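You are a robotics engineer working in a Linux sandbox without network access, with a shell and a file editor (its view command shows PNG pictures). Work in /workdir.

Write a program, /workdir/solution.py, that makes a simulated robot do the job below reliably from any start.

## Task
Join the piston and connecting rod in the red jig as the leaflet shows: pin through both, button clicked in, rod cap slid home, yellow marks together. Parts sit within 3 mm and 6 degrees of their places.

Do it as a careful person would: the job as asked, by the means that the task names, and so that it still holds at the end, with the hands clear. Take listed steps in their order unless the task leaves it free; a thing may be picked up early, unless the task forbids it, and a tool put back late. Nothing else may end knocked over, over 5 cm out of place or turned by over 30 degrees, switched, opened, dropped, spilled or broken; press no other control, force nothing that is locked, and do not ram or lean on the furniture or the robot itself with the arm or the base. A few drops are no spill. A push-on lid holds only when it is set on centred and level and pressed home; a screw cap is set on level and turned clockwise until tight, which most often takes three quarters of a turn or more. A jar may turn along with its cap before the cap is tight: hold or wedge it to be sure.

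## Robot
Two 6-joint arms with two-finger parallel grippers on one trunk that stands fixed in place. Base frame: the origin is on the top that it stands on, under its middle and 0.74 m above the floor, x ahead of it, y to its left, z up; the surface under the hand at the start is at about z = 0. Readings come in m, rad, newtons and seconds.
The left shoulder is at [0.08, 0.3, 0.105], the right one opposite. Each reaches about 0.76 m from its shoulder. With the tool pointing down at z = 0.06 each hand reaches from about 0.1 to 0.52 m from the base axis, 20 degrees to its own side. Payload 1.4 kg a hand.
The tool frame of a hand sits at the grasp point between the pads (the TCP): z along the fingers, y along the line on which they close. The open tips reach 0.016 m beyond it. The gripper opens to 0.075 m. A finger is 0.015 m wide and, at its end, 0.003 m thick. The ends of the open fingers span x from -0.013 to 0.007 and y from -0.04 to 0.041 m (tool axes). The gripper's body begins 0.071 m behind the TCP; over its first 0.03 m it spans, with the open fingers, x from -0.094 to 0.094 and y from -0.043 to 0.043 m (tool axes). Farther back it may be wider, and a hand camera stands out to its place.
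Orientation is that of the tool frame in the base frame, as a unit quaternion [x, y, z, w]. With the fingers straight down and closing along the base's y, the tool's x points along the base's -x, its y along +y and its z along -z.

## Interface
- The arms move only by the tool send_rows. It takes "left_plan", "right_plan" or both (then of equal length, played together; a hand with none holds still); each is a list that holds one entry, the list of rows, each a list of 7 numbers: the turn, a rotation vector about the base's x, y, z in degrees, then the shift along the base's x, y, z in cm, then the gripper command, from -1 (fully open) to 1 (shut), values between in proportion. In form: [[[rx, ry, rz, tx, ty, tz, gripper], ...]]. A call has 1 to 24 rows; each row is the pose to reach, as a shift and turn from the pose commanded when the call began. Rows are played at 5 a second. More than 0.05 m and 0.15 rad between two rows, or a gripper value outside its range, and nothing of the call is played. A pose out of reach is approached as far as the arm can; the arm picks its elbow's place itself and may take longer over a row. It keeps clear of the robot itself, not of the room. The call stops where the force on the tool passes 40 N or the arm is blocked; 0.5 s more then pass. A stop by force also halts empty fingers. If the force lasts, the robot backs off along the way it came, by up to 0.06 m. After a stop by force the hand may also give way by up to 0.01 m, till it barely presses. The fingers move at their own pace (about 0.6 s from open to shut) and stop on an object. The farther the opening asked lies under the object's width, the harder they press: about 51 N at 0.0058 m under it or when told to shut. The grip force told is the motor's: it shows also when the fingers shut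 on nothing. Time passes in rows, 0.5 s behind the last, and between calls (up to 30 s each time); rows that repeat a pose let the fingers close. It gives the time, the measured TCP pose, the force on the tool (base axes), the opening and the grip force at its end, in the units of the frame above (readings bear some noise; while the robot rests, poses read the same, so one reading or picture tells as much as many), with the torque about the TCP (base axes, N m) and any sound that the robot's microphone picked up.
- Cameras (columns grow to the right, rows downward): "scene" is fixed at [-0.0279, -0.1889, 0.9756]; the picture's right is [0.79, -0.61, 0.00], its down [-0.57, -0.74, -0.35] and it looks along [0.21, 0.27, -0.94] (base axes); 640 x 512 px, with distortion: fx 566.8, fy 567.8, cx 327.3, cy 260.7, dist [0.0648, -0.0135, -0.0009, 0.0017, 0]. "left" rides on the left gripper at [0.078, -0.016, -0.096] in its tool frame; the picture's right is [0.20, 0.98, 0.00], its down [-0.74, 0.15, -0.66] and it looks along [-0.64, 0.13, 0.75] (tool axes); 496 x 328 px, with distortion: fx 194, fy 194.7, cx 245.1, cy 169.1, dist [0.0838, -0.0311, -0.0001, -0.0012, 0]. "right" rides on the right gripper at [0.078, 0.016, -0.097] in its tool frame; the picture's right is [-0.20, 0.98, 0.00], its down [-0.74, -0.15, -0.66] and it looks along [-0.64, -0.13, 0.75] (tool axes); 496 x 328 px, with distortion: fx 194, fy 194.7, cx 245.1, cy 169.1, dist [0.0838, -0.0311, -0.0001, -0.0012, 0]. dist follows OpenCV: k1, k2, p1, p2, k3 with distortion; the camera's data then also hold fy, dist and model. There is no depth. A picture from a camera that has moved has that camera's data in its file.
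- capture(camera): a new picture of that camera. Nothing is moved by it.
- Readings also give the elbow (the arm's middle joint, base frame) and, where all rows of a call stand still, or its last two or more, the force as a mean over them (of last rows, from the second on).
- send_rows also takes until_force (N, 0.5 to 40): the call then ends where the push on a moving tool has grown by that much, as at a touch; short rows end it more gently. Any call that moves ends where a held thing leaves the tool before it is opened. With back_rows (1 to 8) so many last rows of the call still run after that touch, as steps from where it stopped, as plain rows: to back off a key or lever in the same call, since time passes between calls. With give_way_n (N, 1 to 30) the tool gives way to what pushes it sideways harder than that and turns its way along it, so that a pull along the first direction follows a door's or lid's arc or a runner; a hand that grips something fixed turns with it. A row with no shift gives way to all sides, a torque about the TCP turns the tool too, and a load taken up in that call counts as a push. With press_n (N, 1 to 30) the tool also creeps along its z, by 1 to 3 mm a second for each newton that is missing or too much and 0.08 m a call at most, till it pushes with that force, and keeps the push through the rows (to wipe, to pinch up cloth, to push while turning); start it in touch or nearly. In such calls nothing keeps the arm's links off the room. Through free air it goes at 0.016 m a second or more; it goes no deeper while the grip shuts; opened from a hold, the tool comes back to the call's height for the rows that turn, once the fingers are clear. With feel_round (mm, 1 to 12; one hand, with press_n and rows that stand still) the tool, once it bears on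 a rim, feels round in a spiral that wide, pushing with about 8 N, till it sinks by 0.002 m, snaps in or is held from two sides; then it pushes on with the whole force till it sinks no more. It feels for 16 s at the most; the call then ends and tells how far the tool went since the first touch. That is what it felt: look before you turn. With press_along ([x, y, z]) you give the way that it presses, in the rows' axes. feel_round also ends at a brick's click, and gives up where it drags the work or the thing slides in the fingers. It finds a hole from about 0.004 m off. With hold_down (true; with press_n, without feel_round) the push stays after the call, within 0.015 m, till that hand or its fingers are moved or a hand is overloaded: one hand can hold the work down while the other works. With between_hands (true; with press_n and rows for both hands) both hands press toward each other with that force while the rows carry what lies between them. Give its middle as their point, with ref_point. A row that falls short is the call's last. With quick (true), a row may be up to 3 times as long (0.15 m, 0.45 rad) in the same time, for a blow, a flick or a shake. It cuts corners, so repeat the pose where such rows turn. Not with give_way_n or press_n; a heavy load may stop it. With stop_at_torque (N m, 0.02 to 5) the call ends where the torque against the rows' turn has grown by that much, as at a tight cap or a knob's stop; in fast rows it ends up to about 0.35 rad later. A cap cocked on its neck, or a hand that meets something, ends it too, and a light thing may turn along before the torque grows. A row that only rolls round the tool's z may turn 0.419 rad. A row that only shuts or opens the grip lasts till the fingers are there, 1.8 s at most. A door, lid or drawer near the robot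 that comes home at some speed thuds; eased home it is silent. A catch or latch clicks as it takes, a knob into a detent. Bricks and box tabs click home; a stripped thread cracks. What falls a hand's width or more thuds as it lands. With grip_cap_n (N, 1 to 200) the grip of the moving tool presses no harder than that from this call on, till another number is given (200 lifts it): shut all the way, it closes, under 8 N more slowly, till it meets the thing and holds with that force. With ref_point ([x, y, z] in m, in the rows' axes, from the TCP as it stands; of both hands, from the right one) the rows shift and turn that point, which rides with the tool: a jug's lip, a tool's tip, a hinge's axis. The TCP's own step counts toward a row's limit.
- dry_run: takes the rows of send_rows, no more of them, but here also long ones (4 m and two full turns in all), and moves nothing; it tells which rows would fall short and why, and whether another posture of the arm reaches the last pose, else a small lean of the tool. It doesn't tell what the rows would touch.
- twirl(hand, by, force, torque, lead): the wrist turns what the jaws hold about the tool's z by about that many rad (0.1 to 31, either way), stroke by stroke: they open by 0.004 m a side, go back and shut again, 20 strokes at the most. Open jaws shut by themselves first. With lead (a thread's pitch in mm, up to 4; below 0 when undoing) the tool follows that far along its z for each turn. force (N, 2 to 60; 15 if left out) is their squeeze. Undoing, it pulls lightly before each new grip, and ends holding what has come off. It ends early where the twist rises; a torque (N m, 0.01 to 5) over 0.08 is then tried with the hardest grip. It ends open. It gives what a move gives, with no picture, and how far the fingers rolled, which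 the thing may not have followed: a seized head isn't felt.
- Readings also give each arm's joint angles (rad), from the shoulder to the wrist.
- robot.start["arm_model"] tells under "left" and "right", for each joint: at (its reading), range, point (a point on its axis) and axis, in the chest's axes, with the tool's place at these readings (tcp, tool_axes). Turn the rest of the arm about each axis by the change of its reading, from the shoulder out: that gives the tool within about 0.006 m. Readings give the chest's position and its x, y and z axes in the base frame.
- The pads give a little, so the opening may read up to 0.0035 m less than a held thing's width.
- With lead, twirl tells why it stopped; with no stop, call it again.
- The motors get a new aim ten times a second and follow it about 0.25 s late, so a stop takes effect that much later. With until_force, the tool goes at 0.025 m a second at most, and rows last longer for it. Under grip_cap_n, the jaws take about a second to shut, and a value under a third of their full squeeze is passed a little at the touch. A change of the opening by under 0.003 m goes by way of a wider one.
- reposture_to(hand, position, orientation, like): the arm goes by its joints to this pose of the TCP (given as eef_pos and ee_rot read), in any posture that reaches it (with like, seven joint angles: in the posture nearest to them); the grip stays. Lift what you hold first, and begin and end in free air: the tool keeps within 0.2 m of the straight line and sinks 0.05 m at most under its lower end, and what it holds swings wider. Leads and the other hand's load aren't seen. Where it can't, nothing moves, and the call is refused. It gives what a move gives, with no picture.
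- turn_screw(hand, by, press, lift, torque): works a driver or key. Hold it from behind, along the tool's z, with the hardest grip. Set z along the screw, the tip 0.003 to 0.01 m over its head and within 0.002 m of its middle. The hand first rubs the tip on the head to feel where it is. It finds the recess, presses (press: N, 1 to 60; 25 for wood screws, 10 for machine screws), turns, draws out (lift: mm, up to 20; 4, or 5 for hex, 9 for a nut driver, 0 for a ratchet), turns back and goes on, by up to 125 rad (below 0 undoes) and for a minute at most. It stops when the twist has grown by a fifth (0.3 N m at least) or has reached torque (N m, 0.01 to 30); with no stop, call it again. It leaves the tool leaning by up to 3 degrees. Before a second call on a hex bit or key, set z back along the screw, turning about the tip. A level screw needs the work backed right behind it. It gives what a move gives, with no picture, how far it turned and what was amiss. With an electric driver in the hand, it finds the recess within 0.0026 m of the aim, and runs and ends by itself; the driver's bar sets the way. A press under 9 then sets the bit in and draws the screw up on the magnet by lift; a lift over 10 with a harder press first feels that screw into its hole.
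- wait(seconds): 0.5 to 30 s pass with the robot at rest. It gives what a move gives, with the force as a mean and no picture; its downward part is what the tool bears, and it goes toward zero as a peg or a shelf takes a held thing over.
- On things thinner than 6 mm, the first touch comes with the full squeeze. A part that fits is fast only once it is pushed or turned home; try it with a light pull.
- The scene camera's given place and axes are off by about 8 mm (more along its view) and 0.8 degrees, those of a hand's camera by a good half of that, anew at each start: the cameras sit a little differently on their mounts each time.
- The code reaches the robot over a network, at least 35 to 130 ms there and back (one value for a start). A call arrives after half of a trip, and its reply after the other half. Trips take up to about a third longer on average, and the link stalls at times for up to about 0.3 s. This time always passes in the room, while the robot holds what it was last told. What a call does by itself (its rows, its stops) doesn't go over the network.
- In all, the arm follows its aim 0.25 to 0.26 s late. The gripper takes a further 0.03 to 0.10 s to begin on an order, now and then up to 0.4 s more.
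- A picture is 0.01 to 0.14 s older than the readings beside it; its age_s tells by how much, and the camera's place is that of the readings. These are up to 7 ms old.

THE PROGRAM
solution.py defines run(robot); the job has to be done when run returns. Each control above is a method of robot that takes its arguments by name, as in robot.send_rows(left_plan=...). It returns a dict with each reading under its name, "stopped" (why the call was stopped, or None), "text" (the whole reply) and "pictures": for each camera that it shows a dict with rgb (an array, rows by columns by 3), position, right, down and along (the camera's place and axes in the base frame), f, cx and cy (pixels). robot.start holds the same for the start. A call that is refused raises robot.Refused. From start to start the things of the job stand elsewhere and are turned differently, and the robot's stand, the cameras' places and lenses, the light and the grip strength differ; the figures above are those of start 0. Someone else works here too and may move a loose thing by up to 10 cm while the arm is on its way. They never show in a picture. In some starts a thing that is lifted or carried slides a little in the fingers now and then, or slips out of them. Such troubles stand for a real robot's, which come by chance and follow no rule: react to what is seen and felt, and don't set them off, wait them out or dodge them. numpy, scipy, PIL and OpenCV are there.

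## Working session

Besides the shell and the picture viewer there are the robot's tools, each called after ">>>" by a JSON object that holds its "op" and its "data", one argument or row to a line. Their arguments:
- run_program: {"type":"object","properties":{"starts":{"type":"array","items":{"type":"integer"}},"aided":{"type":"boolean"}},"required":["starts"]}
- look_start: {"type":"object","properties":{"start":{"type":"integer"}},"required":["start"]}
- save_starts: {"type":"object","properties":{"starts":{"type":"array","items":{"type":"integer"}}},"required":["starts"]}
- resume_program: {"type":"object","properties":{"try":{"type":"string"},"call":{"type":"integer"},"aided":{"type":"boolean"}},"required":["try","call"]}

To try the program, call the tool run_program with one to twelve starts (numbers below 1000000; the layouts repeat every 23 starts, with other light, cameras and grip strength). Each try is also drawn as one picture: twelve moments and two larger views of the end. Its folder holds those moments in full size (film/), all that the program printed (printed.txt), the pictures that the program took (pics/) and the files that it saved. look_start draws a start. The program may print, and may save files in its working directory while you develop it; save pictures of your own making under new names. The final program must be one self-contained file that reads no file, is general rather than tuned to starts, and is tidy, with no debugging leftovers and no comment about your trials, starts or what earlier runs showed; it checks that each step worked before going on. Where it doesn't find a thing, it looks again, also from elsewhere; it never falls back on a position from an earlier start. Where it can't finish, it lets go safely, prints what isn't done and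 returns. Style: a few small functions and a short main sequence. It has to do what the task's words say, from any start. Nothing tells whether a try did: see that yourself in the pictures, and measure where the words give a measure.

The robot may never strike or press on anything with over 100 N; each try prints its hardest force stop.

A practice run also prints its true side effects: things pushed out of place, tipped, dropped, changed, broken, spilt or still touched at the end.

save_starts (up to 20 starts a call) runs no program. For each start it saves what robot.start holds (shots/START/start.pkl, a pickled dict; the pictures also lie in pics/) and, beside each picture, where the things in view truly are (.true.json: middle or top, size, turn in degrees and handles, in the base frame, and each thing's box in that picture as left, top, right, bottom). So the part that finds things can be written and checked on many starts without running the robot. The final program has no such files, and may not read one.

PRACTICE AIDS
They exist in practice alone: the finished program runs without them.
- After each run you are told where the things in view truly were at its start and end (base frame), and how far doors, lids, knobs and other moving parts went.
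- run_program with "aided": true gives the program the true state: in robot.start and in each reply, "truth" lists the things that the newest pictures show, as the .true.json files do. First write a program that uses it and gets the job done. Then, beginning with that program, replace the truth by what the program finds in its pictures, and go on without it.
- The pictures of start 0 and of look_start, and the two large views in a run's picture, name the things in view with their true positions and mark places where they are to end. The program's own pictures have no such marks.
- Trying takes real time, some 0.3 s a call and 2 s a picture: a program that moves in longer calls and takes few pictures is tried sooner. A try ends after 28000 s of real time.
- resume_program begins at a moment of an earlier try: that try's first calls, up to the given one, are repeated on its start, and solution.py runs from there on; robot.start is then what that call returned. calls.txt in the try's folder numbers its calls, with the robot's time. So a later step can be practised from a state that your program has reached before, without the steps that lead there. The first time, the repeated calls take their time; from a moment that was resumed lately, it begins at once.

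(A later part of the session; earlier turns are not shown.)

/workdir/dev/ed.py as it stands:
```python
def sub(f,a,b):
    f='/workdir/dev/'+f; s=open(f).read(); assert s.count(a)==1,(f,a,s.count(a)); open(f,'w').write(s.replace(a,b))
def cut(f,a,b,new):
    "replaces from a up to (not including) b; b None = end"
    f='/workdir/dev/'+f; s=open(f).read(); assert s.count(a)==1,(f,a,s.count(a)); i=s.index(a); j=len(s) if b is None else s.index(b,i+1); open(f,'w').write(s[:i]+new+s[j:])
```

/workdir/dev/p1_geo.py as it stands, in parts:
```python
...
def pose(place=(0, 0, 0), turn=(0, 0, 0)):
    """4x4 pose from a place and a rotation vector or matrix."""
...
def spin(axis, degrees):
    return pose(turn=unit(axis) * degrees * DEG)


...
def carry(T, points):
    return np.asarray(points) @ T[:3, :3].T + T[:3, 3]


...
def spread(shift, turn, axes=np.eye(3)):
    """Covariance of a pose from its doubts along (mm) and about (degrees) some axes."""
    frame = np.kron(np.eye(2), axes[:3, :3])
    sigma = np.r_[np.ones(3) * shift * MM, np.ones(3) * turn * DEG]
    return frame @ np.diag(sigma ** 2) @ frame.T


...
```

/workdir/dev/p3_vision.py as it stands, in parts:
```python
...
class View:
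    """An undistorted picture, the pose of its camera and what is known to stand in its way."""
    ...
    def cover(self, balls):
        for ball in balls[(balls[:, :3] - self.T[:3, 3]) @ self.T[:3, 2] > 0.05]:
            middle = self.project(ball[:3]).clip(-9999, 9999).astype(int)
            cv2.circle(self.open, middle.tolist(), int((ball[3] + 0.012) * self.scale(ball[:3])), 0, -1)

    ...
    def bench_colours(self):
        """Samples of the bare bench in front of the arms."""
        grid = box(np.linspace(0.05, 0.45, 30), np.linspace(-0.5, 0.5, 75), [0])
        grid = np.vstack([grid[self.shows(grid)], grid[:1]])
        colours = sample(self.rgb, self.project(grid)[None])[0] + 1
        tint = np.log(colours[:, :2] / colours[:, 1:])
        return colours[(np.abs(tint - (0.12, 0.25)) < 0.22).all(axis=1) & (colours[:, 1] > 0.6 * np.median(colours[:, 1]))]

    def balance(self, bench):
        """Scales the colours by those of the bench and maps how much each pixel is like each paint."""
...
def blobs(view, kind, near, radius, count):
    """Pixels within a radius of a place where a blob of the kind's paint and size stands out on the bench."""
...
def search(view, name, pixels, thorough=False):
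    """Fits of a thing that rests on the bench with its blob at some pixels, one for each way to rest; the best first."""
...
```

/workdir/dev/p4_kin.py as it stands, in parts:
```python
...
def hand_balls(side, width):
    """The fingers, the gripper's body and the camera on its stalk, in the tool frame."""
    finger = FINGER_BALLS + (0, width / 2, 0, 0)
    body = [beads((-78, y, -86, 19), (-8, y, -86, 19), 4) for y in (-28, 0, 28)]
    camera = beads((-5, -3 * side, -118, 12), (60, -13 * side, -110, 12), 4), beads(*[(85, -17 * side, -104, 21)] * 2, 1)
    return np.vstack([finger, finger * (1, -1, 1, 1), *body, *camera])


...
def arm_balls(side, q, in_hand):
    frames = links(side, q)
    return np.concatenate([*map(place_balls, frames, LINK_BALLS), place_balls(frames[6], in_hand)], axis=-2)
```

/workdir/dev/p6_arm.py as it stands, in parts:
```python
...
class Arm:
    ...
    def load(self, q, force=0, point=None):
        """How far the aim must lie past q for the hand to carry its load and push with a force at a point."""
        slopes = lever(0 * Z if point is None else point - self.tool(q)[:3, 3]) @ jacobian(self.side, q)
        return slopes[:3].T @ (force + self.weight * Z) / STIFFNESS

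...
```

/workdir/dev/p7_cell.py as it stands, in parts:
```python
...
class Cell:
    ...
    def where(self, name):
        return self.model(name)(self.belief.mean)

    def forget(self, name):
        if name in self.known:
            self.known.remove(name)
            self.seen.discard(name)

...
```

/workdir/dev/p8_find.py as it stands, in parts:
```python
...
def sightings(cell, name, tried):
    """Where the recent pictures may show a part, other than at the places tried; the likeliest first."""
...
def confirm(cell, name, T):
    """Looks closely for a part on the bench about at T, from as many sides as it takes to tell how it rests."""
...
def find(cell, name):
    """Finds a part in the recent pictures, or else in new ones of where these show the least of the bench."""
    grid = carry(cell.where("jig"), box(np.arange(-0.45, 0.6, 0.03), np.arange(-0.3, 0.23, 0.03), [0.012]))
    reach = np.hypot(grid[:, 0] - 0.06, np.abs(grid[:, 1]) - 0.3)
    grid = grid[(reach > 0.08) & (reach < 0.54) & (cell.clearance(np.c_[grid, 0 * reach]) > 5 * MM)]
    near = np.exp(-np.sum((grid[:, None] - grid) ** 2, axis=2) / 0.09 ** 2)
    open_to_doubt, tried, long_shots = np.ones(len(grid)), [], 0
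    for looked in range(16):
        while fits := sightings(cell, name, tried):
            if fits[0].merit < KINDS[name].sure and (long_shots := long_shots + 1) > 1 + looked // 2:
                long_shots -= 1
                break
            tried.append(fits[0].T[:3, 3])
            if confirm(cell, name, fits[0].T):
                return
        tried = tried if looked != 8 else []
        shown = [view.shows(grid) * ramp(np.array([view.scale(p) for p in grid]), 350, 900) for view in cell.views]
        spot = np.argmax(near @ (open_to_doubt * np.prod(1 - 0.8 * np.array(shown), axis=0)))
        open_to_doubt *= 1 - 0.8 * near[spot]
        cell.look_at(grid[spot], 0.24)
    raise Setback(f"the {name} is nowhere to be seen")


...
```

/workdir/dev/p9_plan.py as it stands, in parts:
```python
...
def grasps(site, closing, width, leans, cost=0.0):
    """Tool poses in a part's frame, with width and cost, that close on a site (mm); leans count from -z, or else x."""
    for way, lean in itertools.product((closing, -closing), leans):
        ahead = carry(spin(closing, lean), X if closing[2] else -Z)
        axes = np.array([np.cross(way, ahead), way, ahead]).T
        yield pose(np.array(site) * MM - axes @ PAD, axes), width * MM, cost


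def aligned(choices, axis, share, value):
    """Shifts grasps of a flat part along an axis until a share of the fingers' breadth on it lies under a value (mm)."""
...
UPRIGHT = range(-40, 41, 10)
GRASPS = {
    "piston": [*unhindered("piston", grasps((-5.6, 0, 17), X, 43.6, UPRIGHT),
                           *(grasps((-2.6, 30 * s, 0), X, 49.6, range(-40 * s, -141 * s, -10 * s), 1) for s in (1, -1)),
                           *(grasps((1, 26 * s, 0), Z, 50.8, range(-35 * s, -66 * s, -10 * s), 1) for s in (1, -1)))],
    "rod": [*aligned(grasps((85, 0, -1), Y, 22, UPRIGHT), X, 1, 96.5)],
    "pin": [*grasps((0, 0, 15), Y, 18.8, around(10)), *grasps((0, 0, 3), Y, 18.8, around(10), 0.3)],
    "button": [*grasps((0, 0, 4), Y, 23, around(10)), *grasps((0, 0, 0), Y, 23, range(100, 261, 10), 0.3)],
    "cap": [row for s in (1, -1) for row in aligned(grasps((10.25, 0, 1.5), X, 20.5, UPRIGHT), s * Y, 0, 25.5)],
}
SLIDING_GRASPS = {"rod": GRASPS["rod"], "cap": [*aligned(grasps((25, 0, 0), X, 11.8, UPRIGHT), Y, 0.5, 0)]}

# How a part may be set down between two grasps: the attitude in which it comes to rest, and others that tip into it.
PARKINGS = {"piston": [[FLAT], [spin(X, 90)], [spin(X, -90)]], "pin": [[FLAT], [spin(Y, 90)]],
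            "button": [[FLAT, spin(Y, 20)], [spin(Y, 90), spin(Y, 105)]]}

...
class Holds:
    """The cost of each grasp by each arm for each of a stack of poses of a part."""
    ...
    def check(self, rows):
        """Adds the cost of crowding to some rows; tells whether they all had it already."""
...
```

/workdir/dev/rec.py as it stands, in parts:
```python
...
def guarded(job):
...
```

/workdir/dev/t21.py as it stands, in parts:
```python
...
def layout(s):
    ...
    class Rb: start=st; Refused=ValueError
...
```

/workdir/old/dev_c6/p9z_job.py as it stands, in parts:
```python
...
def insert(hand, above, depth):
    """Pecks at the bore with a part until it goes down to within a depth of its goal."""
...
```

```bash
cd /workdir/dev; cat lib.py rec.py ed.py seg.sh t21.py; cat ../solution.py; cat t23.py t32.py
```

```text
import glob,pickle,json,time,sys,os
for _f in sorted(glob.glob('/workdir/dev/p[0-9]*.py')): exec(compile(open(_f).read(),_f,'exec'))
np.set_printoptions(precision=3,suppress=True,linewidth=170)
"development aids: logs of calls, views and moves"
from lib import *
import lib, traceback
class Recorder:
    def __init__(s,robot): s.robot=robot; s.start=robot.start; s.Refused=robot.Refused; s.log=[('start',{},robot.start)]
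    def __getattr__(s,k):
        def call(**kw):
            if len(s.log)>LIMIT: raise RuntimeError('call limit')
            t=time.time(); r=getattr(s.robot,k)(**kw); r['wall']=time.time()-t; s.log.append((k,kw,r)); return r
        return call
LOOKS=[]; MOVES=[]; LIMIT=600
_look=Cell.look
def look(cell,arm=None):
    t=time.process_time(); v=_look(cell,arm); r=cell.robot.log[-1][2]; cam=arm.name if arm else 'scene'
    LOOKS.append(dict(call=len(cell.robot.log)-1,cam=cam,pic=r['pictures'][cam],T=v.T.copy(),open=v.open.copy(),bench=(v.rgb/np.maximum(v.colour,1e-6))[v.colour.min(2)>.1][0],
        things={n:cell.where(n) for n in cell.known},truth=r.get('truth'),fits={n:(f.score,f.shown,f.surprise,f.T) for n,f in v.fits.items()},
        arms={a.name:dict(q=a.q.copy(),aim=a.aim.copy(),heading=a.heading.copy(),width=a.width,tool=a.tool(),held=a.held) for a in cell.arms},mean={k:m.copy() for k,m in cell.belief.mean.items()}))
    note(f"look {len(LOOKS)-1} {cam} c{len(cell.robot.log)-1} "+' '.join(f'{n[:4]}={f.score:.2f}/{f.shown:.1f}/{f.surprise:.0f}' for n,f in v.fits.items()))
    return v
Cell.look=look
_follow=Arm.follow
def follow(a,path,*k,**kw):
    q0=a.q.copy(); b,fr=a.bias.copy(),a.friction.copy(); r=_follow(a,path,*k,**kw)
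    MOVES.append(dict(arm=a.name,q0=q0,goal=np.array(path[-1]),prev=np.array(path[max(-4,-len(path))]),q=a.q.copy(),aim=a.aim.copy(),heading=a.heading.copy(),n=len(path),bias=b,friction=fr,weight=a.weight,args=(k,kw),call=len(a.robot.log)-1))
    return r
Arm.follow=follow
def note(*a):
    with open('notes.txt','a') as f: print(*a,file=f)
lib.note=note
def guarded(job):
    def run(robot):
        robot=Recorder(robot); t0=time.time(); c0=time.process_time()
        try: job(robot)
        except Exception as e: note(traceback.format_exc()); print('EXC',repr(e)[:200])
        note(f'wall {time.time()-t0:.0f} cpu {time.process_time()-c0:.0f} robot',{k:(sum(c[0]==k for c in robot.log),round(sum(c[2].get('wall',0) for c in robot.log if c[0]==k))) for k in {c[0] for c in robot.log}},os.environ.get('OMP_NUM_THREADS'),os.environ.get('OPENBLAS_NUM_THREADS'))
        pickle.dump(dict(looks=LOOKS,moves=MOVES,start=robot.start,calls=[(k,kw,{a:b for a,b in r.items() if a!='pictures'}) for k,kw,r in robot.log]),open('rec.pkl','wb'))
        LOOKS.clear(); MOVES.clear()
    return run
def things(cell):
    for k,kw,r in cell.robot.log[::-1]:
        if r.get('truth'): t=r['truth']; return t['things'] if isinstance(t,dict) else t
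    return []
def state(cell,tag,*more):
    J=cell.where('jig'); o=f'{tag} c{len(cell.robot.log)-1}: '
    for n in PARTS:
        if n in cell.known:
            g=gap(FLAT,inv(J)@cell.where(n))
            if abs(g[1])<.06 and -.08<g[0]<.22: o+=f'{n} {(g[:3]*1000).round(1)} {(g[3:]/DEG).round(1)} '
    note(o,*more)
def checkpoint(cell,tag):
    r=cell.robot; n=len(r.log)-1+getattr(cell,'offset',0)
    d=dict(belief=cell.belief,known=cell.known,seen=cell.seen,bench=cell.bench,arms=[{k:(None if k=='hold' else v) for k,v in a.__dict__.items() if k not in('robot','belief')} for a in cell.arms],call=n,more={k:v for k,v in cell.__dict__.items() if k in('clicked',)})
    pickle.dump(d,open(f'cp_{n}.pkl','wb')); return n
def restore(robot,path):
    d=pickle.load(open(path,'rb')); cell=Cell.__new__(Cell); cell.robot,cell.belief,cell.known,cell.seen,cell.bench,cell.views,cell.offset=robot,d['belief'],d['known'],d['seen'],d['bench'],[],d['call']; cell.__dict__.update(d['more'])
    cell.arms=[Arm.__new__(Arm) for _ in d['arms']]
    for a,x in zip(cell.arms,d['arms']): a.__dict__.update(x); a.robot,a.belief=robot,cell.belief
    return cell
def now(cell): return len(cell.robot.log)-1
def logged(cls,name):
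    f=getattr(cls,name)
    def g(h,*a,**k):
        r=f(h,*a,**k); last=next(c[2] for c in h.cell.robot.log[::-1] if c[0]!='capture')
        o=h.offset() if name!='let_go' else np.zeros(3); e=gap(FLAT,inv(h.cell.where('jig'))@pose(turn=(h.arm.tool()@h.in_hand()@inv(h.target((0,0,0))))[:3,:3])@h.cell.where('jig'))[3:]/DEG*(name!='let_go')
        note(f"  {name}{str(a).replace(' ','').replace('np.float64','')[:44]} c{now(h.cell)} at {o.round(1)} {e.round(1)} F{np.array(last[h.arm.name+'_contact_force'])} w{h.arm.width*1000:.1f}",'SNAP'*h.arm.snapped); return r
    setattr(cls,name,g)
for n in('go','line_up','press','let_go','arrive'): logged(Carrier,n)
def wrap(name,before=None,after=None):
    f=getattr(lib,name)
    def g(*a,**k):
        if before: before(*a,**k)
        r=f(*a,**k)
        if after: after(r,*a,**k)
        return r
    g.__name__=name; setattr(lib,name,g)
TN={'piston':'piston','rod':'connecting rod','pin':'gudgeon pin','button':'pin button','cap':'rod cap'}
def true_of(cell,n): return next((t for t in things(cell) if t['name']==TN[n]),None)
def versus(cell,n,T=None):
    t=true_of(cell,n); T=cell.where(n) if T is None else T; m=carry(T,KINDS[n].shape.middle)
    return f"{n} {m.round(3)} tilt {angle(T[:3,2],Z):.0f}"+(f" | true off {((m-t['centre'])*1000).round()} tilt {t['tilt']}" if t else '')
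wrap('take',lambda cell,name,hold:note(f'take {name} {hold.arm.name} lean {angle((hold.pose@hold.grip)[:3,2],-Z):.0f} open {hold.opening*1000:.0f} c{now(cell)}',versus(cell,name)),
     lambda r,cell,name,hold:note(f'  width {hold.arm.width*1000:.1f} in hand',(gap(inv(hold.grip),cell.belief.mean[name])*1000).round(1)))
wrap('confirm',None,lambda r,cell,name,T:note(f'confirm {r} c{now(cell)}',versus(cell,name,None if r else T)))
wrap('relocate',lambda cell,name:note(f'relocate {name} c{now(cell)}'))
wrap('set_down',lambda cell,hold:note(f'set_down lean {angle((hold.pose@hold.grip)[:3,2],-Z):.0f} at {hold.pose[:3,3].round(3)} tilt {angle(hold.pose[:3,2],Z):.0f}'))
def judged(cell):
    t={n:true_of(cell,n) for n in PARTS}
    return ' '.join(f"{n[:3]}{((np.array(x['centre'])-t['piston']['centre'])@cell.where('jig')[:3,:3]*1000).round()}t{x['tilt']}" for n,x in t.items() if x and t['piston'] and n!='piston' and x['centre'][2]>.04)
wrap('attempt',lambda cell,step:note(f'STEP {step.__name__} call {checkpoint(cell,step.__name__)}'),lambda r,cell,step:'jig' in cell.known and state(cell,'after',judged(cell)))
def _print(*a):
    note('PRINT',*a)
    if 'done' not in a[0] or 'NOT' in a[0]: print(*a)
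lib.print=_print
def sub(f,a,b):
    f='/workdir/dev/'+f; s=open(f).read(); assert s.count(a)==1,(f,a,s.count(a)); open(f,'w').write(s.replace(a,b))
def cut(f,a,b,new):
    "replaces from a up to (not including) b; b None = end"
    f='/workdir/dev/'+f; s=open(f).read(); assert s.count(a)==1,(f,a,s.count(a)); i=s.index(a); j=len(s) if b is None else s.index(b,i+1); open(f,'w').write(s[:i]+new+s[j:])
#!/bin/bash
# seg.sh run from to : notes between two STEP call numbers
awk -v a=$2 -v b=$3 '/^STEP/{n=$NF} n>=a && n<b' /workdir/runs/$1/notes.txt | sed -E 's/ (crad|sock|leaf|fing)=[^ ]*//g; s/  +/ /g; s/\[ /[/g; s/ \]/]/g; s/^look [0-9]+ /look /' | cut -c1-${4:-170}
"planner on the true layouts"
import lib
from t10 import *
def layout(s):
    st=pickle.load(open(f'/workdir/shots/{s}/start.pkl','rb'))
    class Rb: start=st; Refused=ValueError
    cell=Cell(Rb()); f=f'/workdir/dev/jig{s}.npy'; f='/tmp/jig%d.npy'%s
    if not os.path.exists(f):
        best=None
        for k in (s,s+23):
            if not os.path.exists(f'/workdir/shots/{k}'): continue
            st=pickle.load(open(f'/workdir/shots/{k}/start.pkl','rb')); v=View(st['pictures']['scene'])
            for n,sd in (('left',1),('right',-1)): v.cover(arm_balls(sd,np.array(st[n+'_joint angles'])[JOINTS],hand_balls(sd,.075)))
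            v.screens=[(FIXTURES,FLAT)]; v.balance(np.median(v.bench_colours(),axis=0))
            for r in search(v,'jig',np.array([.28,0,0]),.36,3)[:1]:
                g=max((Fit(v,KINDS['jig'].shape,T,spread((10,10,.1),(.1,.1,2)),T) for T in [r.T@pose((x,0,0)) for x in np.linspace(-.05,.05,15)]),key=lambda f:f.merit)
                if best is None or g.merit>best.merit: best=g
        np.save(f,best.T if best else np.zeros((4,4)))
    J=np.load(f)
    if not J.any(): return None
    J=pose((*J[:2,3],0),np.arctan2(J[1,0],J[0,0])*Z); t=truths(s)
    def put(n,T): cell.belief.put(n,T,spread(1,1)); cell.known.append(n)
    put('jig',J)
    for n,(p,_,_) in FURNITURE.items(): put(n,J@pose(np.array(p)*MM))
    if 'leaflet' in t: x=t['leaflet']; L=pose((*x['centre'][:2],0),x['yaw']*DEG*Z)@pose((0,-.05,0)); cell.belief.mean['leaflet']=L
    for n in PARTS:
        x=t.get(NAMES[n])
        if not x: print(s,'no',n); continue
        A=spin(Z,x['yaw'])@spin(X if n=='piston' and x['centre'][2]>.03 else Y,x['tilt']*(x['tilt']>6)); T=resting(KINDS[n].shape,[A])[0]
        put(n,moved(T,(x['centre']-carry(T,KINDS[n].shape.middle))*(1,1,0)))
    cell.choose_rests(); return cell
if __name__=='__main__':
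  for s in map(int,sys.argv[1:]):
    cell=layout(s)
    if not cell: print(s,'no jig'); continue
    J=cell.where('jig'); o=f'{s}: '
    for n,g,fin in (('piston',(-28,0,50.5),(-31,0,50.5)),('rod',(20,0,50.3),(-31,0,50.3)),('pin',(-31,0,80.5),None),('button',(-31,0,84),(-31,0,81)),('cap',(146,0,50.3),(108,0,50.3))):
        if n not in cell.known: continue
        t0=time.time(); o+=f' | {n[:3]} '
        try:
            for k in range(5):
                a,b,done=plan(cell,n,J@pose(np.array(g)*MM)); le=lambda h:angle((h.pose@h.grip)[:3,2],-Z)
                o+=f"{a.arm.name[0].upper()}{le(a):.0f}/{le(b):.0f}"+(f"o{(min(a.opening,b.opening)-a.width)*1000:.0f}" if min(a.opening,b.opening)-a.width<.015 else '')+' '
                if done: break
                T=b.pose
                if n=='button':
                    tl=angle(T[:3,2],Z); T=T@spin(Y,-20 if 10<tl<30 else -15 if tl>100 else 0)
                cell.belief.mean[n]=T
        except Setback as e: o+='FAIL '
        o+=f'({time.time()-t0:.0f}s)'
        if fin: cell.belief.mean[n]=J@pose(np.array(fin)*MM)
        else: cell.forget(n)
    print(o,flush=True)
import sys; sys.path.insert(0,'/workdir/dev')
from rec import *
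run=guarded(lib.run)
"t23 run thing scale half calls... : crops round a thing, looks chosen by call number"
from t10 import *
R=rec(sys.argv[1]); n=sys.argv[2]; sc=float(sys.argv[3]); half=int(sys.argv[4]); ims=[]; lab=[]
for a in sys.argv[5:]:
    plain=a.endswith('p'); c=int(a.rstrip('p')); l=min(R['looks'],key=lambda l:abs(l['call']-c)); v=remake(l)
    T=l['things'].get(n); p=carry(T,KINDS[n].shape.middle) if T is not None else np.array(tru(l,n)['centre'])
    ims.append(draw(v,[] if plain else [s for s in v.screens if s[0] not in (FIXTURES,BACKDROP)],sc,(p,half))); lab.append(f"c{l['call']}")
sheet(ims,max(1,int(1990//ims[0].shape[1])),labels=lab)
"t32 layouts : top view of the planner's world"
from t21 import *
ims=[]
for s in map(int,sys.argv[1:]):
    cell=layout(s); S=800; im=np.full((int(.8*S),int(1.2*S),3),235,np.uint8)
    px=lambda p:np.c_[(.6-p[:,1])*S,(.65-p[:,0])*S].astype(np.int32)
    for sh,T in cell.bodies():
        if sh is BACKDROP: continue
        P=carry(T,sh.at); P=P[P[:,2]<.3]
        if sh is FIXTURES: P=sh.points[sh.points[:,2]<.2]
        for p in px(P): cv2.circle(im,p.tolist(),1,(0,0,0),-1)
    for y in(-.3,.3):
        for r in(.1,.2,.3,.4,.5): cv2.circle(im,px(np.array([[.06,y]]))[0].tolist(),int(r*S),(150,150,250),1)
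    for n in PARTS:
        if n in cell.known: T=cell.where(n); cv2.putText(im,n,px(T[None,:3,3])[0].tolist(),0,.6,(200,0,0),1); print(s,n,T[:3,3].round(3),'z-axis',T[:3,2].round(2),'x',T[:3,0].round(2))
    ims.append(im)
sheet(ims,2,labels=sys.argv[1:])
```

```bash
cd /workdir/dev; export OMP_NUM_THREADS=1; cat > /tmp/e.py <<'E'
from ed import *
cut('p8_find.py','    open_to_doubt, tried, long_shots','        tried = tried if looked != 8','''    open_to_doubt, tried = np.ones(len(grid)), []
    for looked in range(16):
        while (fits := sightings(cell, name, tried)) and (fits[0].merit > KINDS[name].sure or len(tried) <= looked // 2):
            tried.append(fits[0].T[:3, 3])
            if confirm(cell, name, fits[0].T):
                return
''')
sub('p9_plan.py','''    "cap": [row for s in (1, -1) for row in aligned(grasps((10.25, 0, 1.5), X, 20.5, UPRIGHT), s * Y, 0, 25.5)],''',
'''    "cap": [row for s in (1, -1) for row in aligned(grasps((10.25, 0, 1.5), X, 20.5, UPRIGHT), s * Y, 0, 25.5)
            if abs(carry(row[0], PAD)[1]) < 36 * MM],''')
E
python /tmp/e.py 2>&1 || PYTHONPATH=. python /tmp/e.py
cat t10.py
python - <<'E'
from lib import *
for n in PARTS: print(n,len(GRASPS[n]))
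for g,w,c in GRASPS['cap']: print((carry(g,PAD)*1000).round(1), g[:3,2].round(2))
import glob
for s in range(23):
    fs=sorted(glob.glob(f'/workdir/runs/*_start{s}/cp_*.pkl')); print(s,len(fs),end='; ')
E
```

```text
Traceback (most recent call last):
  File "/tmp/e.py", line 1, in <module>
    from ed import *
ModuleNotFoundError: No module named 'ed'
from show import *
NAMES={'piston':'piston','rod':'connecting rod','pin':'gudgeon pin','button':'pin button','cap':'rod cap'}
def tru(l,n):
    t=l['truth']; t=t['things'] if isinstance(t,dict) else t
    return next((x for x in t or [] if x['name']==NAMES[n]),None)
if __name__=='__main__':
  for run in sys.argv[1:]:
    R=rec(run)
    E=np.array([(m['goal']-m['q'])*m['heading'] for m in R['moves']])*1000; print('short mrad',E.mean(0),E.std(0)); print(R['moves'][-1]['friction']*1000,R['moves'][-1]['bias']*1000)
    print({k:(v*1000).round() for k,v in R['looks'][-1]['mean'].items() if k in('left','right')})
    J=R['looks'][-1]['things']; print({n:(carry(inv(J['jig']),T[:3,3])*1000).round() for n,T in J.items()},J['jig'][:3,3])
    for i,l in enumerate(R['looks']):
        if 'jig' not in l['things']: continue
        v=remake(l); out=f"{i:2d} {l['cam'][0]} "; t0=time.time()
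        for n in PARTS:
            F=search(v,n,carry(l['things']['jig'],[.07,0,0]),.55); t=tru(l,n)
            out+=f'| {n[:3]}'+('* ' if t else '  ')
            for f in F[:2]:
                e=np.linalg.norm(carry(f.T,KINDS[n].shape.middle)-t['centre'])*1000 if t else 999
                if f.merit>.28 or e<15: out+=f"{f.merit:.2f}/{f.shown:.1f}"+(f"e{e:.0f} " if e<40 else 'X ')
        print(out,f'{time.time()-t0:.0f}s')
piston 64
rod 18
pin 144
button 106
cap 18
[10.2 33.3  1.5] [ 0.   -0.64 -0.77]
[10.2 34.7  1.5] [ 0.   -0.5  -0.87]
[10.2 32.5  1.5] [ 0.   -0.64 -0.77]
[10.2 32.3  1.5] [ 0.   -0.5  -0.87]
[10.2 31.9  1.5] [ 0.   -0.34 -0.94]
[10.2 31.3  1.5] [ 0.   -0.17 -0.98]
[10.2 31.4  1.5] [ 0.  0. -1.]
[10.2 32.8  1.5] [ 0.    0.17 -0.98]
[10.2 34.7  1.5] [ 0.    0.34 -0.94]
[ 10.2 -34.7   1.5] [ 0.   -0.34 -0.94]
[ 10.2 -32.8   1.5] [ 0.   -0.17 -0.98]
[ 10.2 -31.4   1.5] [ 0.  0. -1.]
[ 10.2 -31.3   1.5] [ 0.    0.17 -0.98]
[ 10.2 -31.9   1.5] [ 0.    0.34 -0.94]
[ 10.2 -32.3   1.5] [ 0.    0.5  -0.87]
[ 10.2 -32.5   1.5] [ 0.    0.64 -0.77]
[ 10.2 -34.7   1.5] [ 0.    0.5  -0.87]
[ 10.2 -33.3   1.5] [ 0.    0.64 -0.77]
0 16; 1 13; 2 13; 3 19; 4 10; 5 15; 6 30; 7 11; 8 4; 9 5; 10 5; 11 18; 12 14; 13 13; 14 14; 15 2; 16 0; 17 0; 18 0; 19 0; 20 12; 21 11; 22 0; 
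```

```bash
cd /workdir/dev; export OMP_NUM_THREADS=1; ls ../runs | tr '\n' ' '; cat > /tmp/e.py <<'E'
from ed import *
cut('t21.py',"    cell=Cell(Rb()); f=","    J=np.load(f)",'''    cell=Cell(Rb()); f='/workdir/dev/jigs/%d.npy'%s
    if not os.path.exists(f):
        J=None
        for g in sorted(glob.glob(f'/workdir/runs/*_start{s}/cp_*.pkl')):
            d=pickle.load(open(g,'rb'))
            if 'jig' in d['known']: J=d['belief'].mean['jig']
        if J is None:
            for g in sorted(glob.glob(f'/workdir/runs/01[5-9]_start{s}/rec.pkl')):
                L=pickle.load(open(g,'rb'))['looks']
                if L and 'jig' in L[-1]['things']: J=L[-1]['things']['jig']
        if J is None:
            v=View(st['pictures']['scene'])
            for n,sd in (('left',1),('right',-1)): v.cover(arm_balls(sd,np.array(st[n+'_joint angles'])[JOINTS],hand_balls(sd,.075)))
            v.screens=[(FIXTURES,FLAT)]; v.balance(np.median(v.bench_colours(),axis=0))
            for r in search(v,'jig',blobs(v,KINDS['jig'],.28*X,.36,3))[:1]:
                J=max((Fit(v,KINDS['jig'].shape,T,spread((10,10,.1),(.1,.1,2)),T) for T in [r.T@pose((x,0,0)) for x in np.linspace(-.05,.05,15)]),key=lambda f:f.merit).T
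        np.save(f,J if J is not None else np.zeros((4,4)))
''')
sub('t21.py',"('cap',(146,0,50.3),(108,0,50.3))","('cap',(159,0,50.3),(111,0,50.3))")
sub('t21.py',"A=spin(Z,x['yaw'])@","A=spin(Z,x['yaw']+90*(n=='pin'))@")
E
mkdir -p jigs; PYTHONPATH=. python /tmp/e.py; (timeout 500 python t21.py 0 1 2 3 4 5 6 7 8 9 10 11 > /tmp/a.txt 2>&1 &) ; timeout 500 python t21.py 12 13 14 15 16 17 18 19 20 21 22; sleep 20; cat /tmp/a.txt
```

```text
002_start1 004_start12 005_start12 006_start12 007_start12 008_start12 009_start1 009_start5 010_start12 012_start12 012_start9 013_start12 013_start9 014_start1 014_start21 014_start5 014_start9 015_start1 015_start21 015_start5 015_start9 016_start1 016_start10 016_start13 016_start15 016_start18 016_start20 016_start21 016_start4 016_start5 016_start7 016_start8 016_start9 017_start0 017_start11 017_start3 017_start6 018_start0 018_start11 018_start12 018_start14 018_start3 018_start6 019_start1 019_start10 019_start13 019_start15 019_start2 019_start20 019_start21 019_start4 019_start5 019_start7 019_start8 019_start9 12:  | pis L10/10 L10/10 (1s) | rod L10/10 (0s) | pin R30/30 (0s) | but L20/20 (1s) | cap R0/0 (0s)
13:  | pis L20/20 (0s) | rod R0/0 (0s) | pin R40/50o12 R10/10 (3s) | but R10/10 (1s) | cap R0/0 (0s)
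14:  | pis L0/0 L10/10 (0s) | rod L10/10 (0s) | pin L20/20 (1s) | but L20/20 (1s) | cap R0/0 (0s)
15:  | pis L10/10 (0s) | rod L0/0 (0s) | pin R20/20 (0s) | but R13/30 L20/20 (2s) | cap R0/0 (0s)
16:  | pis L18/10 (0s) | rod L0/0 (0s) | pin L20/20 (1s) | but L20/20 (2s) | cap L0/0 (0s)
17:  | pis L0/0 L10/10 (0s) | rod L0/0 (0s) | pin L20/20 (1s) | but L20/20 (1s) | cap R0/0o12 (0s)
18:  | pis L35/55 L50/40 (1s) | rod R10/10 (0s) | pin R30/30 (0s) | but R30/45 L40/30 L20/20 (4s) | cap R0/0 (0s)
19:  | pis L10/10 (0s) | rod L10/10 (0s) | pin R0/0 L20/20 (3s) | but L20/20 (1s) | cap R0/0 R0/0 (1s)
20:  | pis R10/10 (0s) | rod R0/0 (0s) | pin R30/30 (2s) | but R20/20o12 (2s) | cap R30/30o12 (0s)
21:  | pis L10/10 (0s) | rod L0/0 (0s) | pin L20/20 (0s) | but L20/20 (0s) | cap L0/0 L0/0 (0s)
22:  | pis L10/10 (0s) | rod L10/10 (0s) | pin R30/30 (0s) | but L0/0 (4s) | cap R0/0o7 (0s)
0:  | pis L10/10 (0s) | rod L0/0 (0s) | pin L20/20 (1s) | but L10/10 (1s) | cap R0/0 (0s)
1:  | pis L10/10 L10/10 (0s) | rod R10/10 (0s) | pin L0/0 L40/50 L20/20 (4s) | but R0/0 L40/30 L20/20 (3s) | cap R0/0 (0s)
2:  | pis L33/10 (0s) | rod R0/0 (0s) | pin R20/20 (0s) | but L10/10 (1s) | cap R20/20o7 R0/0 (1s)
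3:  | pis L10/10 (0s) | rod L10/10 (0s) | pin R20/20 (0s) | but R20/20 (0s) | cap R0/0 (0s)
4:  | pis L2/40 L10/10 (1s) | rod L0/0 (0s) | pin L20/20 (1s) | but R0/0 L20/20o12 (4s) | cap L0/0 (0s)
5:  | pis L10/10 (0s) | rod L0/0 (0s) | pin R0/0 L20/20 (4s) | but R40/35 R30/40 L20/20o12 (5s) | cap R10/10 (0s)
6:  | pis L0/0 (0s) | rod L10/10 (0s) | pin R30/30 (0s) | but R0/0 L20/20 (3s) | cap R0/0o12 (0s)
7:  | pis L10/10 L10/10 (0s) | rod L0/0 (0s) | pin L20/20 (1s) | but L20/20o12 L20/20o12 (5s) | cap R0/0 (0s)
8:  | pis L8/20 L10/10 (0s) | rod R10/10 (0s) | pin L20/20 (1s) | but R0/0 L10/10 (4s) | cap R0/0 (0s)
9:  | pis L10/10 (0s) | rod R0/0 (0s) | pin R0/0 R40/50 (4s) | but R40/35 L40/30 L20/20 (6s) | cap FAIL (0s)
10:  | pis L10/10 (0s) | rod L0/0 L10/10 (0s) | pin L10/10 L40/50 L20/20 (4s) | but R0/0 L20/20 (3s) | cap R0/0 (0s)
```

```bash
cd /workdir/dev; export OMP_NUM_THREADS=1; cat /tmp/a.txt | tail -1; python t32.py 9 20; python - <<'E'
from t21 import *
cell=layout(9); J=cell.where('jig')
for n,g in (('piston',(-28,0,50.5)),('rod',(-28,0,50.3))): cell.belief.mean[n]=J@pose(np.array(g)*MM)
cell.forget('pin'); cell.forget('button')
for ch in (GRASPS['cap'],SLIDING_GRASPS['cap']):
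    h=Holds(cell,'cap',np.array([cell.where('cap'),J@pose((.159,0,.051)),J@pose((.111,0,.051))]),ch); print(h.costs.round(1)); h.check([0,1,2]); print(h.costs.round(1))
E
```

```text
11:  | pis L0/0 (0s) | rod R0/0 (0s) | pin R20/20 (0s) | but R20/20 (0s) | cap R10/10o12 R0/0 (1s)
9 piston [0.121 0.159 0.038] z-axis [0. 0. 1.] x [ 0.45 -0.89  0.  ]
9 rod [ 0.3   -0.009  0.01 ] z-axis [0. 0. 1.] x [-0.69  0.72  0.  ]
9 pin [ 0.409 -0.291  0.009] z-axis [ 0.8 -0.6  0. ] x [ 0. -0. -1.]
9 button [ 0.376 -0.092  0.007] z-axis [ 0.  0. -1.] x [-0.17 -0.98 -0.  ]
9 cap [ 0.617 -0.254  0.01 ] z-axis [0. 0. 1.] x [-0.97  0.26  0.  ]
20 piston [ 0.162 -0.12   0.038] z-axis [0. 0. 1.] x [0.97 0.26 0.  ]
20 rod [ 0.369 -0.105  0.01 ] z-axis [0. 0. 1.] x [-0.66  0.75  0.  ]
20 pin [ 0.514 -0.575  0.024] z-axis [0. 0. 1.] x [ 0.79 -0.62  0.  ]
20 button [ 0.402 -0.361  0.008] z-axis [0. 0. 1.] x [-0.68  0.73  0.  ]
20 cap [ 0.538 -0.316  0.01 ] z-axis [0. 0. 1.] x [ 0.66 -0.75  0.  ]
[[inf inf inf inf inf inf inf inf inf inf inf inf inf inf inf inf inf inf inf inf inf inf inf inf inf inf inf inf inf inf inf inf inf inf inf inf]
 [inf inf inf inf inf inf inf inf inf inf inf inf inf inf inf inf inf inf inf inf inf inf inf inf 0.5 0.  0.2 inf inf inf inf inf inf inf 0.6 1.5]
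 [inf inf inf inf inf inf inf inf inf inf inf inf inf inf inf inf inf inf inf inf inf inf inf inf 0.3 0.  0.2 inf inf inf inf inf inf inf 0.6 1.5]]
[[inf inf inf inf inf inf inf inf inf inf inf inf inf inf inf inf inf inf inf inf inf inf inf inf inf inf inf inf inf inf inf inf inf inf inf inf]
 [inf inf inf inf inf inf inf inf inf inf inf inf inf inf inf inf inf inf inf inf inf inf inf inf 1.3 2.3 1.8 inf inf inf inf inf inf inf 1.8 3.2]
 [inf inf inf inf inf inf inf inf inf inf inf inf inf inf inf inf inf inf inf inf inf inf inf inf inf inf inf inf inf inf inf inf inf inf inf inf]]
[[inf inf inf inf inf inf inf inf inf inf inf inf inf inf inf inf inf inf inf inf inf inf inf inf inf inf inf 3.7 3.3 inf inf inf inf inf inf inf]
 [inf inf inf inf inf inf inf inf inf inf inf inf inf inf inf inf inf inf inf inf inf inf inf inf inf inf inf inf inf inf inf 0.2 0.  0.2 0.6 1.5]
 [inf inf inf inf inf inf inf inf inf inf inf inf inf inf inf inf inf inf inf inf inf inf inf inf inf inf inf inf inf inf inf 0.1 0.  0.2 0.6 1.5]]
[[inf inf inf inf inf inf inf inf inf inf inf inf inf inf inf inf inf inf inf inf inf inf inf inf inf inf inf 3.7 3.3 inf inf inf inf inf inf inf]
 [inf inf inf inf inf inf inf inf inf inf inf inf inf inf inf inf inf inf inf inf inf inf inf inf inf inf inf inf inf inf inf 0.2 0.1 0.4 0.9 1.9]
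 [inf inf inf inf inf inf inf inf inf inf inf inf inf inf inf inf inf inf inf inf inf inf inf inf inf inf inf inf inf inf inf 0.1 0.1 0.4 0.9 1.9]]
```

View /workdir/v/a.png

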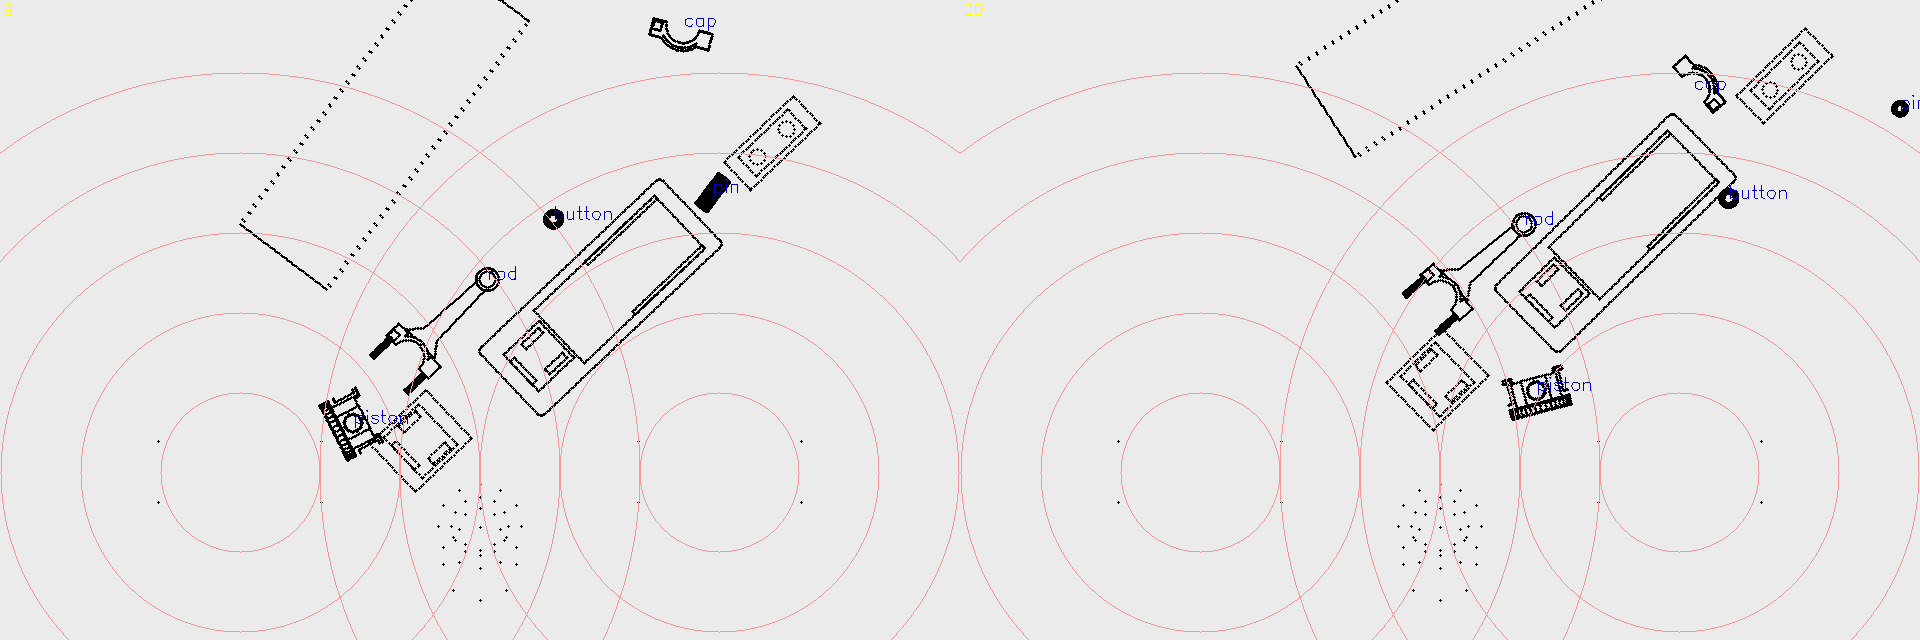

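```bash
cd /workdir/dev; export OMP_NUM_THREADS=1; cat > /tmp/e.py <<'E'
from ed import *
cut('p9_plan.py','''    "cap": [row for s in (1, -1) for row in aligned(grasps((10.25''','}\nSLIDING','''    "cap": [row for s in (1, -1) for row in (*aligned(grasps((10.25, 0, 1.5), X, 20.5, UPRIGHT), s * Y, 0, 25.5),
                                             *aligned(grasps((0, 28.8 * s, 1), Y, 18.4, UPRIGHT, 2), X, 1, 8))
            if abs(carry(row[0], PAD)[1]) < 36 * MM and carry(row[0], PAD)[0] > 0],
''')
E
PYTHONPATH=. python /tmp/e.py; python - <<'E'
from lib import *
for g,w,c in GRASPS['cap']: print((carry(g,PAD)*1000).round(1), g[:3,2].round(2),c)
E
python t21.py 9 20 2 11
```

```text
[10.2 33.3  1.5] [ 0.   -0.64 -0.77] 0.0
[10.2 34.7  1.5] [ 0.   -0.5  -0.87] 0.0
[10.2 32.5  1.5] [ 0.   -0.64 -0.77] 0.0
[10.2 32.3  1.5] [ 0.   -0.5  -0.87] 0.0
[10.2 31.9  1.5] [ 0.   -0.34 -0.94] 0.0
[10.2 31.3  1.5] [ 0.   -0.17 -0.98] 0.0
[10.2 31.4  1.5] [ 0.  0. -1.] 0.0
[10.2 32.8  1.5] [ 0.    0.17 -0.98] 0.0
[10.2 34.7  1.5] [ 0.    0.34 -0.94] 0.0
[ 0.1 28.8  1. ] [ 0.64  0.   -0.77] 2
[ 1.  28.8  1. ] [ 0.64  0.   -0.77] 2
[ 1.2 28.8  1. ] [ 0.5   0.   -0.87] 2
[ 1.6 28.8  1. ] [ 0.34  0.   -0.94] 2
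[ 2.2 28.8  1. ] [ 0.17  0.   -0.98] 2
[ 2.1 28.8  1. ] [ 0.  0. -1.] 2
[ 0.5 28.8  1. ] [-0.17  0.   -0.98] 2
[ 10.2 -34.7   1.5] [ 0.   -0.34 -0.94] 0.0
[ 10.2 -32.8   1.5] [ 0.   -0.17 -0.98] 0.0
[ 10.2 -31.4   1.5] [ 0.  0. -1.] 0.0
[ 10.2 -31.3   1.5] [ 0.    0.17 -0.98] 0.0
[ 10.2 -31.9   1.5] [ 0.    0.34 -0.94] 0.0
[ 10.2 -32.3   1.5] [ 0.    0.5  -0.87] 0.0
[ 10.2 -32.5   1.5] [ 0.    0.64 -0.77] 0.0
[ 10.2 -34.7   1.5] [ 0.    0.5  -0.87] 0.0
[ 10.2 -33.3   1.5] [ 0.    0.64 -0.77] 0.0
[  0.1 -28.8   1. ] [ 0.64  0.   -0.77] 2
[  1.  -28.8   1. ] [ 0.64  0.   -0.77] 2
[  1.2 -28.8   1. ] [ 0.5   0.   -0.87] 2
[  1.6 -28.8   1. ] [ 0.34  0.   -0.94] 2
[  2.2 -28.8   1. ] [ 0.17  0.   -0.98] 2
[  2.1 -28.8   1. ] [ 0.  0. -1.] 2
[  0.5 -28.8   1. ] [-0.17  0.   -0.98] 2
9:  | pis L10/10 (0s) | rod R0/0 (0s) | pin R0/0 R40/50 (3s) | but R40/35 L40/30 L20/20 (4s) | cap FAIL (0s)
20:  | pis R10/10 (0s) | rod R0/0 (0s) | pin R30/30 (2s) | but R20/20o12 (2s) | cap R30/30o12 (0s)
2:  | pis L33/10 (0s) | rod R0/0 (0s) | pin R20/20 (0s) | but L10/10 (1s) | cap R20/20o7 R0/0 (1s)
11:  | pis L0/0 (0s) | rod R0/0 (0s) | pin R20/20 (0s) | but R20/20 (0s) | cap R10/10o12 R0/0 (1s)
```

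```bash
cd /workdir/dev; export OMP_NUM_THREADS=1; cat > /tmp/e.py <<'E'
from ed import *
cut('p9_plan.py','''    "cap": [row for s in (1, -1) for row in (*aligned''','\n\n# How a part may be set','''    "cap": [*(row for s in (1, -1) for row in aligned(grasps((10.25, 0, 1.5), X, 20.5, UPRIGHT), s * Y, 0, 25.5)
              if abs(carry(row[0], PAD)[1]) < 36 * MM), *aligned(grasps((25, 0, 0), X, 11.8, UPRIGHT, 4), Y, 0.5, 0)],
}
SLIDING_GRASPS = {"rod": GRASPS["rod"], "cap": [row for row in GRASPS["cap"] if row[1] < 15 * MM]}''')
E
PYTHONPATH=. python /tmp/e.py; python t21.py 9 20 2 11; ./seg.sh 019_start5 0 999 150 | grep -n -A28 "STEP lay_cap" | head -90
```

```text
9:  | pis L10/10 (0s) | rod R0/0 (0s) | pin R0/0 R40/50 (4s) | but R40/35 L40/30 L20/20 (6s) | cap R30/30 R0/0 (0s)
20:  | pis R10/10 (0s) | rod R0/0 (0s) | pin R30/30 (2s) | but R20/20o12 (3s) | cap R30/30o12 (0s)
2:  | pis L33/10 (0s) | rod R0/0 (0s) | pin R20/20 (0s) | but L10/10 (1s) | cap R20/20o7 R0/0 (1s)
11:  | pis L0/0 (0s) | rod R0/0 (0s) | pin R20/20 (0s) | but R20/20 (0s) | cap R10/10o12 R0/0 (1s)
189:STEP lay_cap call 314
190-look left c316 jig=0.71/0.3/0 cap=0.53/1.0/4
191-take cap right lean 9 open 30 c316 cap [0.315 -0.16 0.009] tilt 1 | true off [-10. -1. -1.] tilt 0
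192-look right c320 cap=0.65/1.0/3
193- width 9.9 in hand [-0. 0. 0. 0. -3.9 0.]
194-look right c328 cap=0.05/0.7/0
195-PRINT Setback: the right arm was held up: stopped in row 1 (right hand): the held thing left the tool; the commanded pose is now the measured one.
196-PRINT To report: the cap slipped from the fingers and was dropped.
197-relocate cap c332
198-look right c334
199-look right c336
200-look right c338
201-look right c340
202-confirm True c340 cap [0.328 -0.145 0.007] tilt 1 | true off [-11. -3. -3.] tilt 0
203-after c340: piston [-27.9 -0.3 51.6] [-0.2 0. 0.] rod [-27.2 -0.1 51.] [0. -0.1 -0.1] pin [-27.9 -0.3 51.6] [-0.2 0. 0.] button [-26.9 -0.4 80.8] [0.6
204:STEP lay_cap call 340
205-look right c342 cap=0.42/1.0/9
206-look right c345 jig=0.68/0.7/0 rod=0.38/0.7/1 pist=0.55/0.2/1 cap=0.65/1.0/2
207-take cap right lean 10 open 30 c345 cap [0.327 -0.141 0.008] tilt 0 | true off [-12. 1. -2.] tilt 0
208-look right c348 cap=0.71/1.0/3
209- width 10.2 in hand [-0.3 0. 0.5 0. 13.3 0.]
210-look right c354 cap=0.64/0.6/9
211-look right c356 jig=0.67/0.4/3 rod=0.60/0.7/1 cap=0.69/0.6/4
212- arrive() c356 at [2.2 -0.9 53.5] [-3.5 2.7 0.7] F[-3.7 -8. -4.6] w10.0 
213- go((0,0,12),None) c357 at [-0.6 -1.3 14.] [-0.2 0.3 0.2] F[0.4 0.6 1.8] w9.9 
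214-look right c358 jig=0.73/0.4/0 rod=0.56/0.6/2 cap=0.68/0.6/0
215- line_up((0,0,12),1) c359 at [0. -0. 13.9] [0.3 0.2 0.2] F[0. -1.1 1.1] w9.9 
216- go((0,0,-4),(0,0,0)) c360 at [1.5 -0.8 3.7] [0. -0.2 0.1] F[2. 1. 7.7] w9.7 
217- go((0,0,12),None) c361 at [0.3 -0.8 9.9] [-0.1 0. 0.2] F[-1.5 -4.4 -4.6] w9.7 
218-look right c362 jig=0.70/0.4/4 rod=0.54/0.7/1 cap=0.69/0.6/0
219- line_up((0,0,12),1) c366 at [-0. -0.1 10.] [0.1 0.1 -0.4] F[1.8 5.5 -1.3] w9.7 
220- go((0,0,-4),(0,0,0)) c367 at [0.5 -1.7 3.3] [-0.1 0. 0.3] F[1.4 -0.4 5.7] w9.7 
221- go((0,2,12),None) c368 at [-2.3 -0.6 13.5] [0.1 0.1 0.5] F[-4. -8.2 -3.8] w9.7 
222-look right c369 jig=0.72/0.4/2 rod=0.59/0.6/2 cap=0.66/0.6/0
223- line_up((0,2,12),1) c373 at [-0.3 1.8 12.8] [1.2 -0.8 -0.4] F[1.3 1.8 -0.8] w9.7 
224- go((0,2,-4),(0,0,0)) c374 at [-0.3 1.8 -1.] [0.7 -0.2 -0.] F[0.2 2.4 5.9] w9.7 
225- let_go(0.051000000000000004,) c376 at [0. 0. 0.] [-0. -0. -0.] F[0.4 -1. -4.2] w29.5 
226-look right c378 jig=0.68/0.5/1 rod=0.50/0.5/1 cap=0.51/0.9/4
227-after c378: piston [-27.9 -0.4 51.5] [-0.1 0. 0.] rod [-24.9 -0.4 50.8] [-0.1 -0.8 0.2] pin [-27.9 -0.4 51.5] [-0.1 0. 0.] button [-26.9 -0.5 80.8] [0
228-STEP slide_cap call 378
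229-take cap left lean 0 open 30 c378 cap [0.244 0.038 0.051] tilt 0 | true off [-11. -1. -1.] tilt 0
230-look left c382 jig=0.63/0.7/0 rod=0.44/0.8/2 pist=0.51/0.6/1 butt=0.69/0.6/2 cap=0.51/0.8/3
231- width 9.2 in hand [1.8 0. 4.5 0. 12.6 0.]
232-look left c390 jig=0.61/0.6/1 rod=0.47/0.7/1 cap=0.59/0.5/2
```

```bash
cd /workdir/dev; cat > /tmp/e.py <<'E'
from ed import *
sub('rec.py',",os.environ.get('OMP_NUM_THREADS'),os.environ.get('OPENBLAS_NUM_THREADS'))",",'MB',resource.getrusage(0).ru_maxrss//1024)")
sub('rec.py',"import lib, traceback","import lib, traceback, resource")
E
PYTHONPATH=. python /tmp/e.py; python -c "import rec"; cat > build.sh <<'E'
#!/bin/bash
# build.sh final|dev
if [ "$1" = final ]; then cat /workdir/dev/p[0-9]*.py > /workdir/solution.py
else printf "import sys; sys.path.insert(0,'/workdir/dev')\nfrom rec import *\nrun=guarded(lib.run)\n" > /workdir/solution.py; fi
E
chmod +x build.sh; ./build.sh dev; ls p[0-9]*.py; free -m; df -h /workdir | tail -1
```

```text
p1_geo.py
p2_models.py
p3_vision.py
p4_kin.py
p5_belief.py
p6_arm.py
p7_cell.py
p8_find.py
p9_plan.py
p9y_hand.py
p9z_job.py
               total        used        free      shared  buff/cache   available
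Mem:            3984         355        3157          13         695        3628
Swap:              0           0           0
/dev/vda        252G  4.1G   78G   6% /
```

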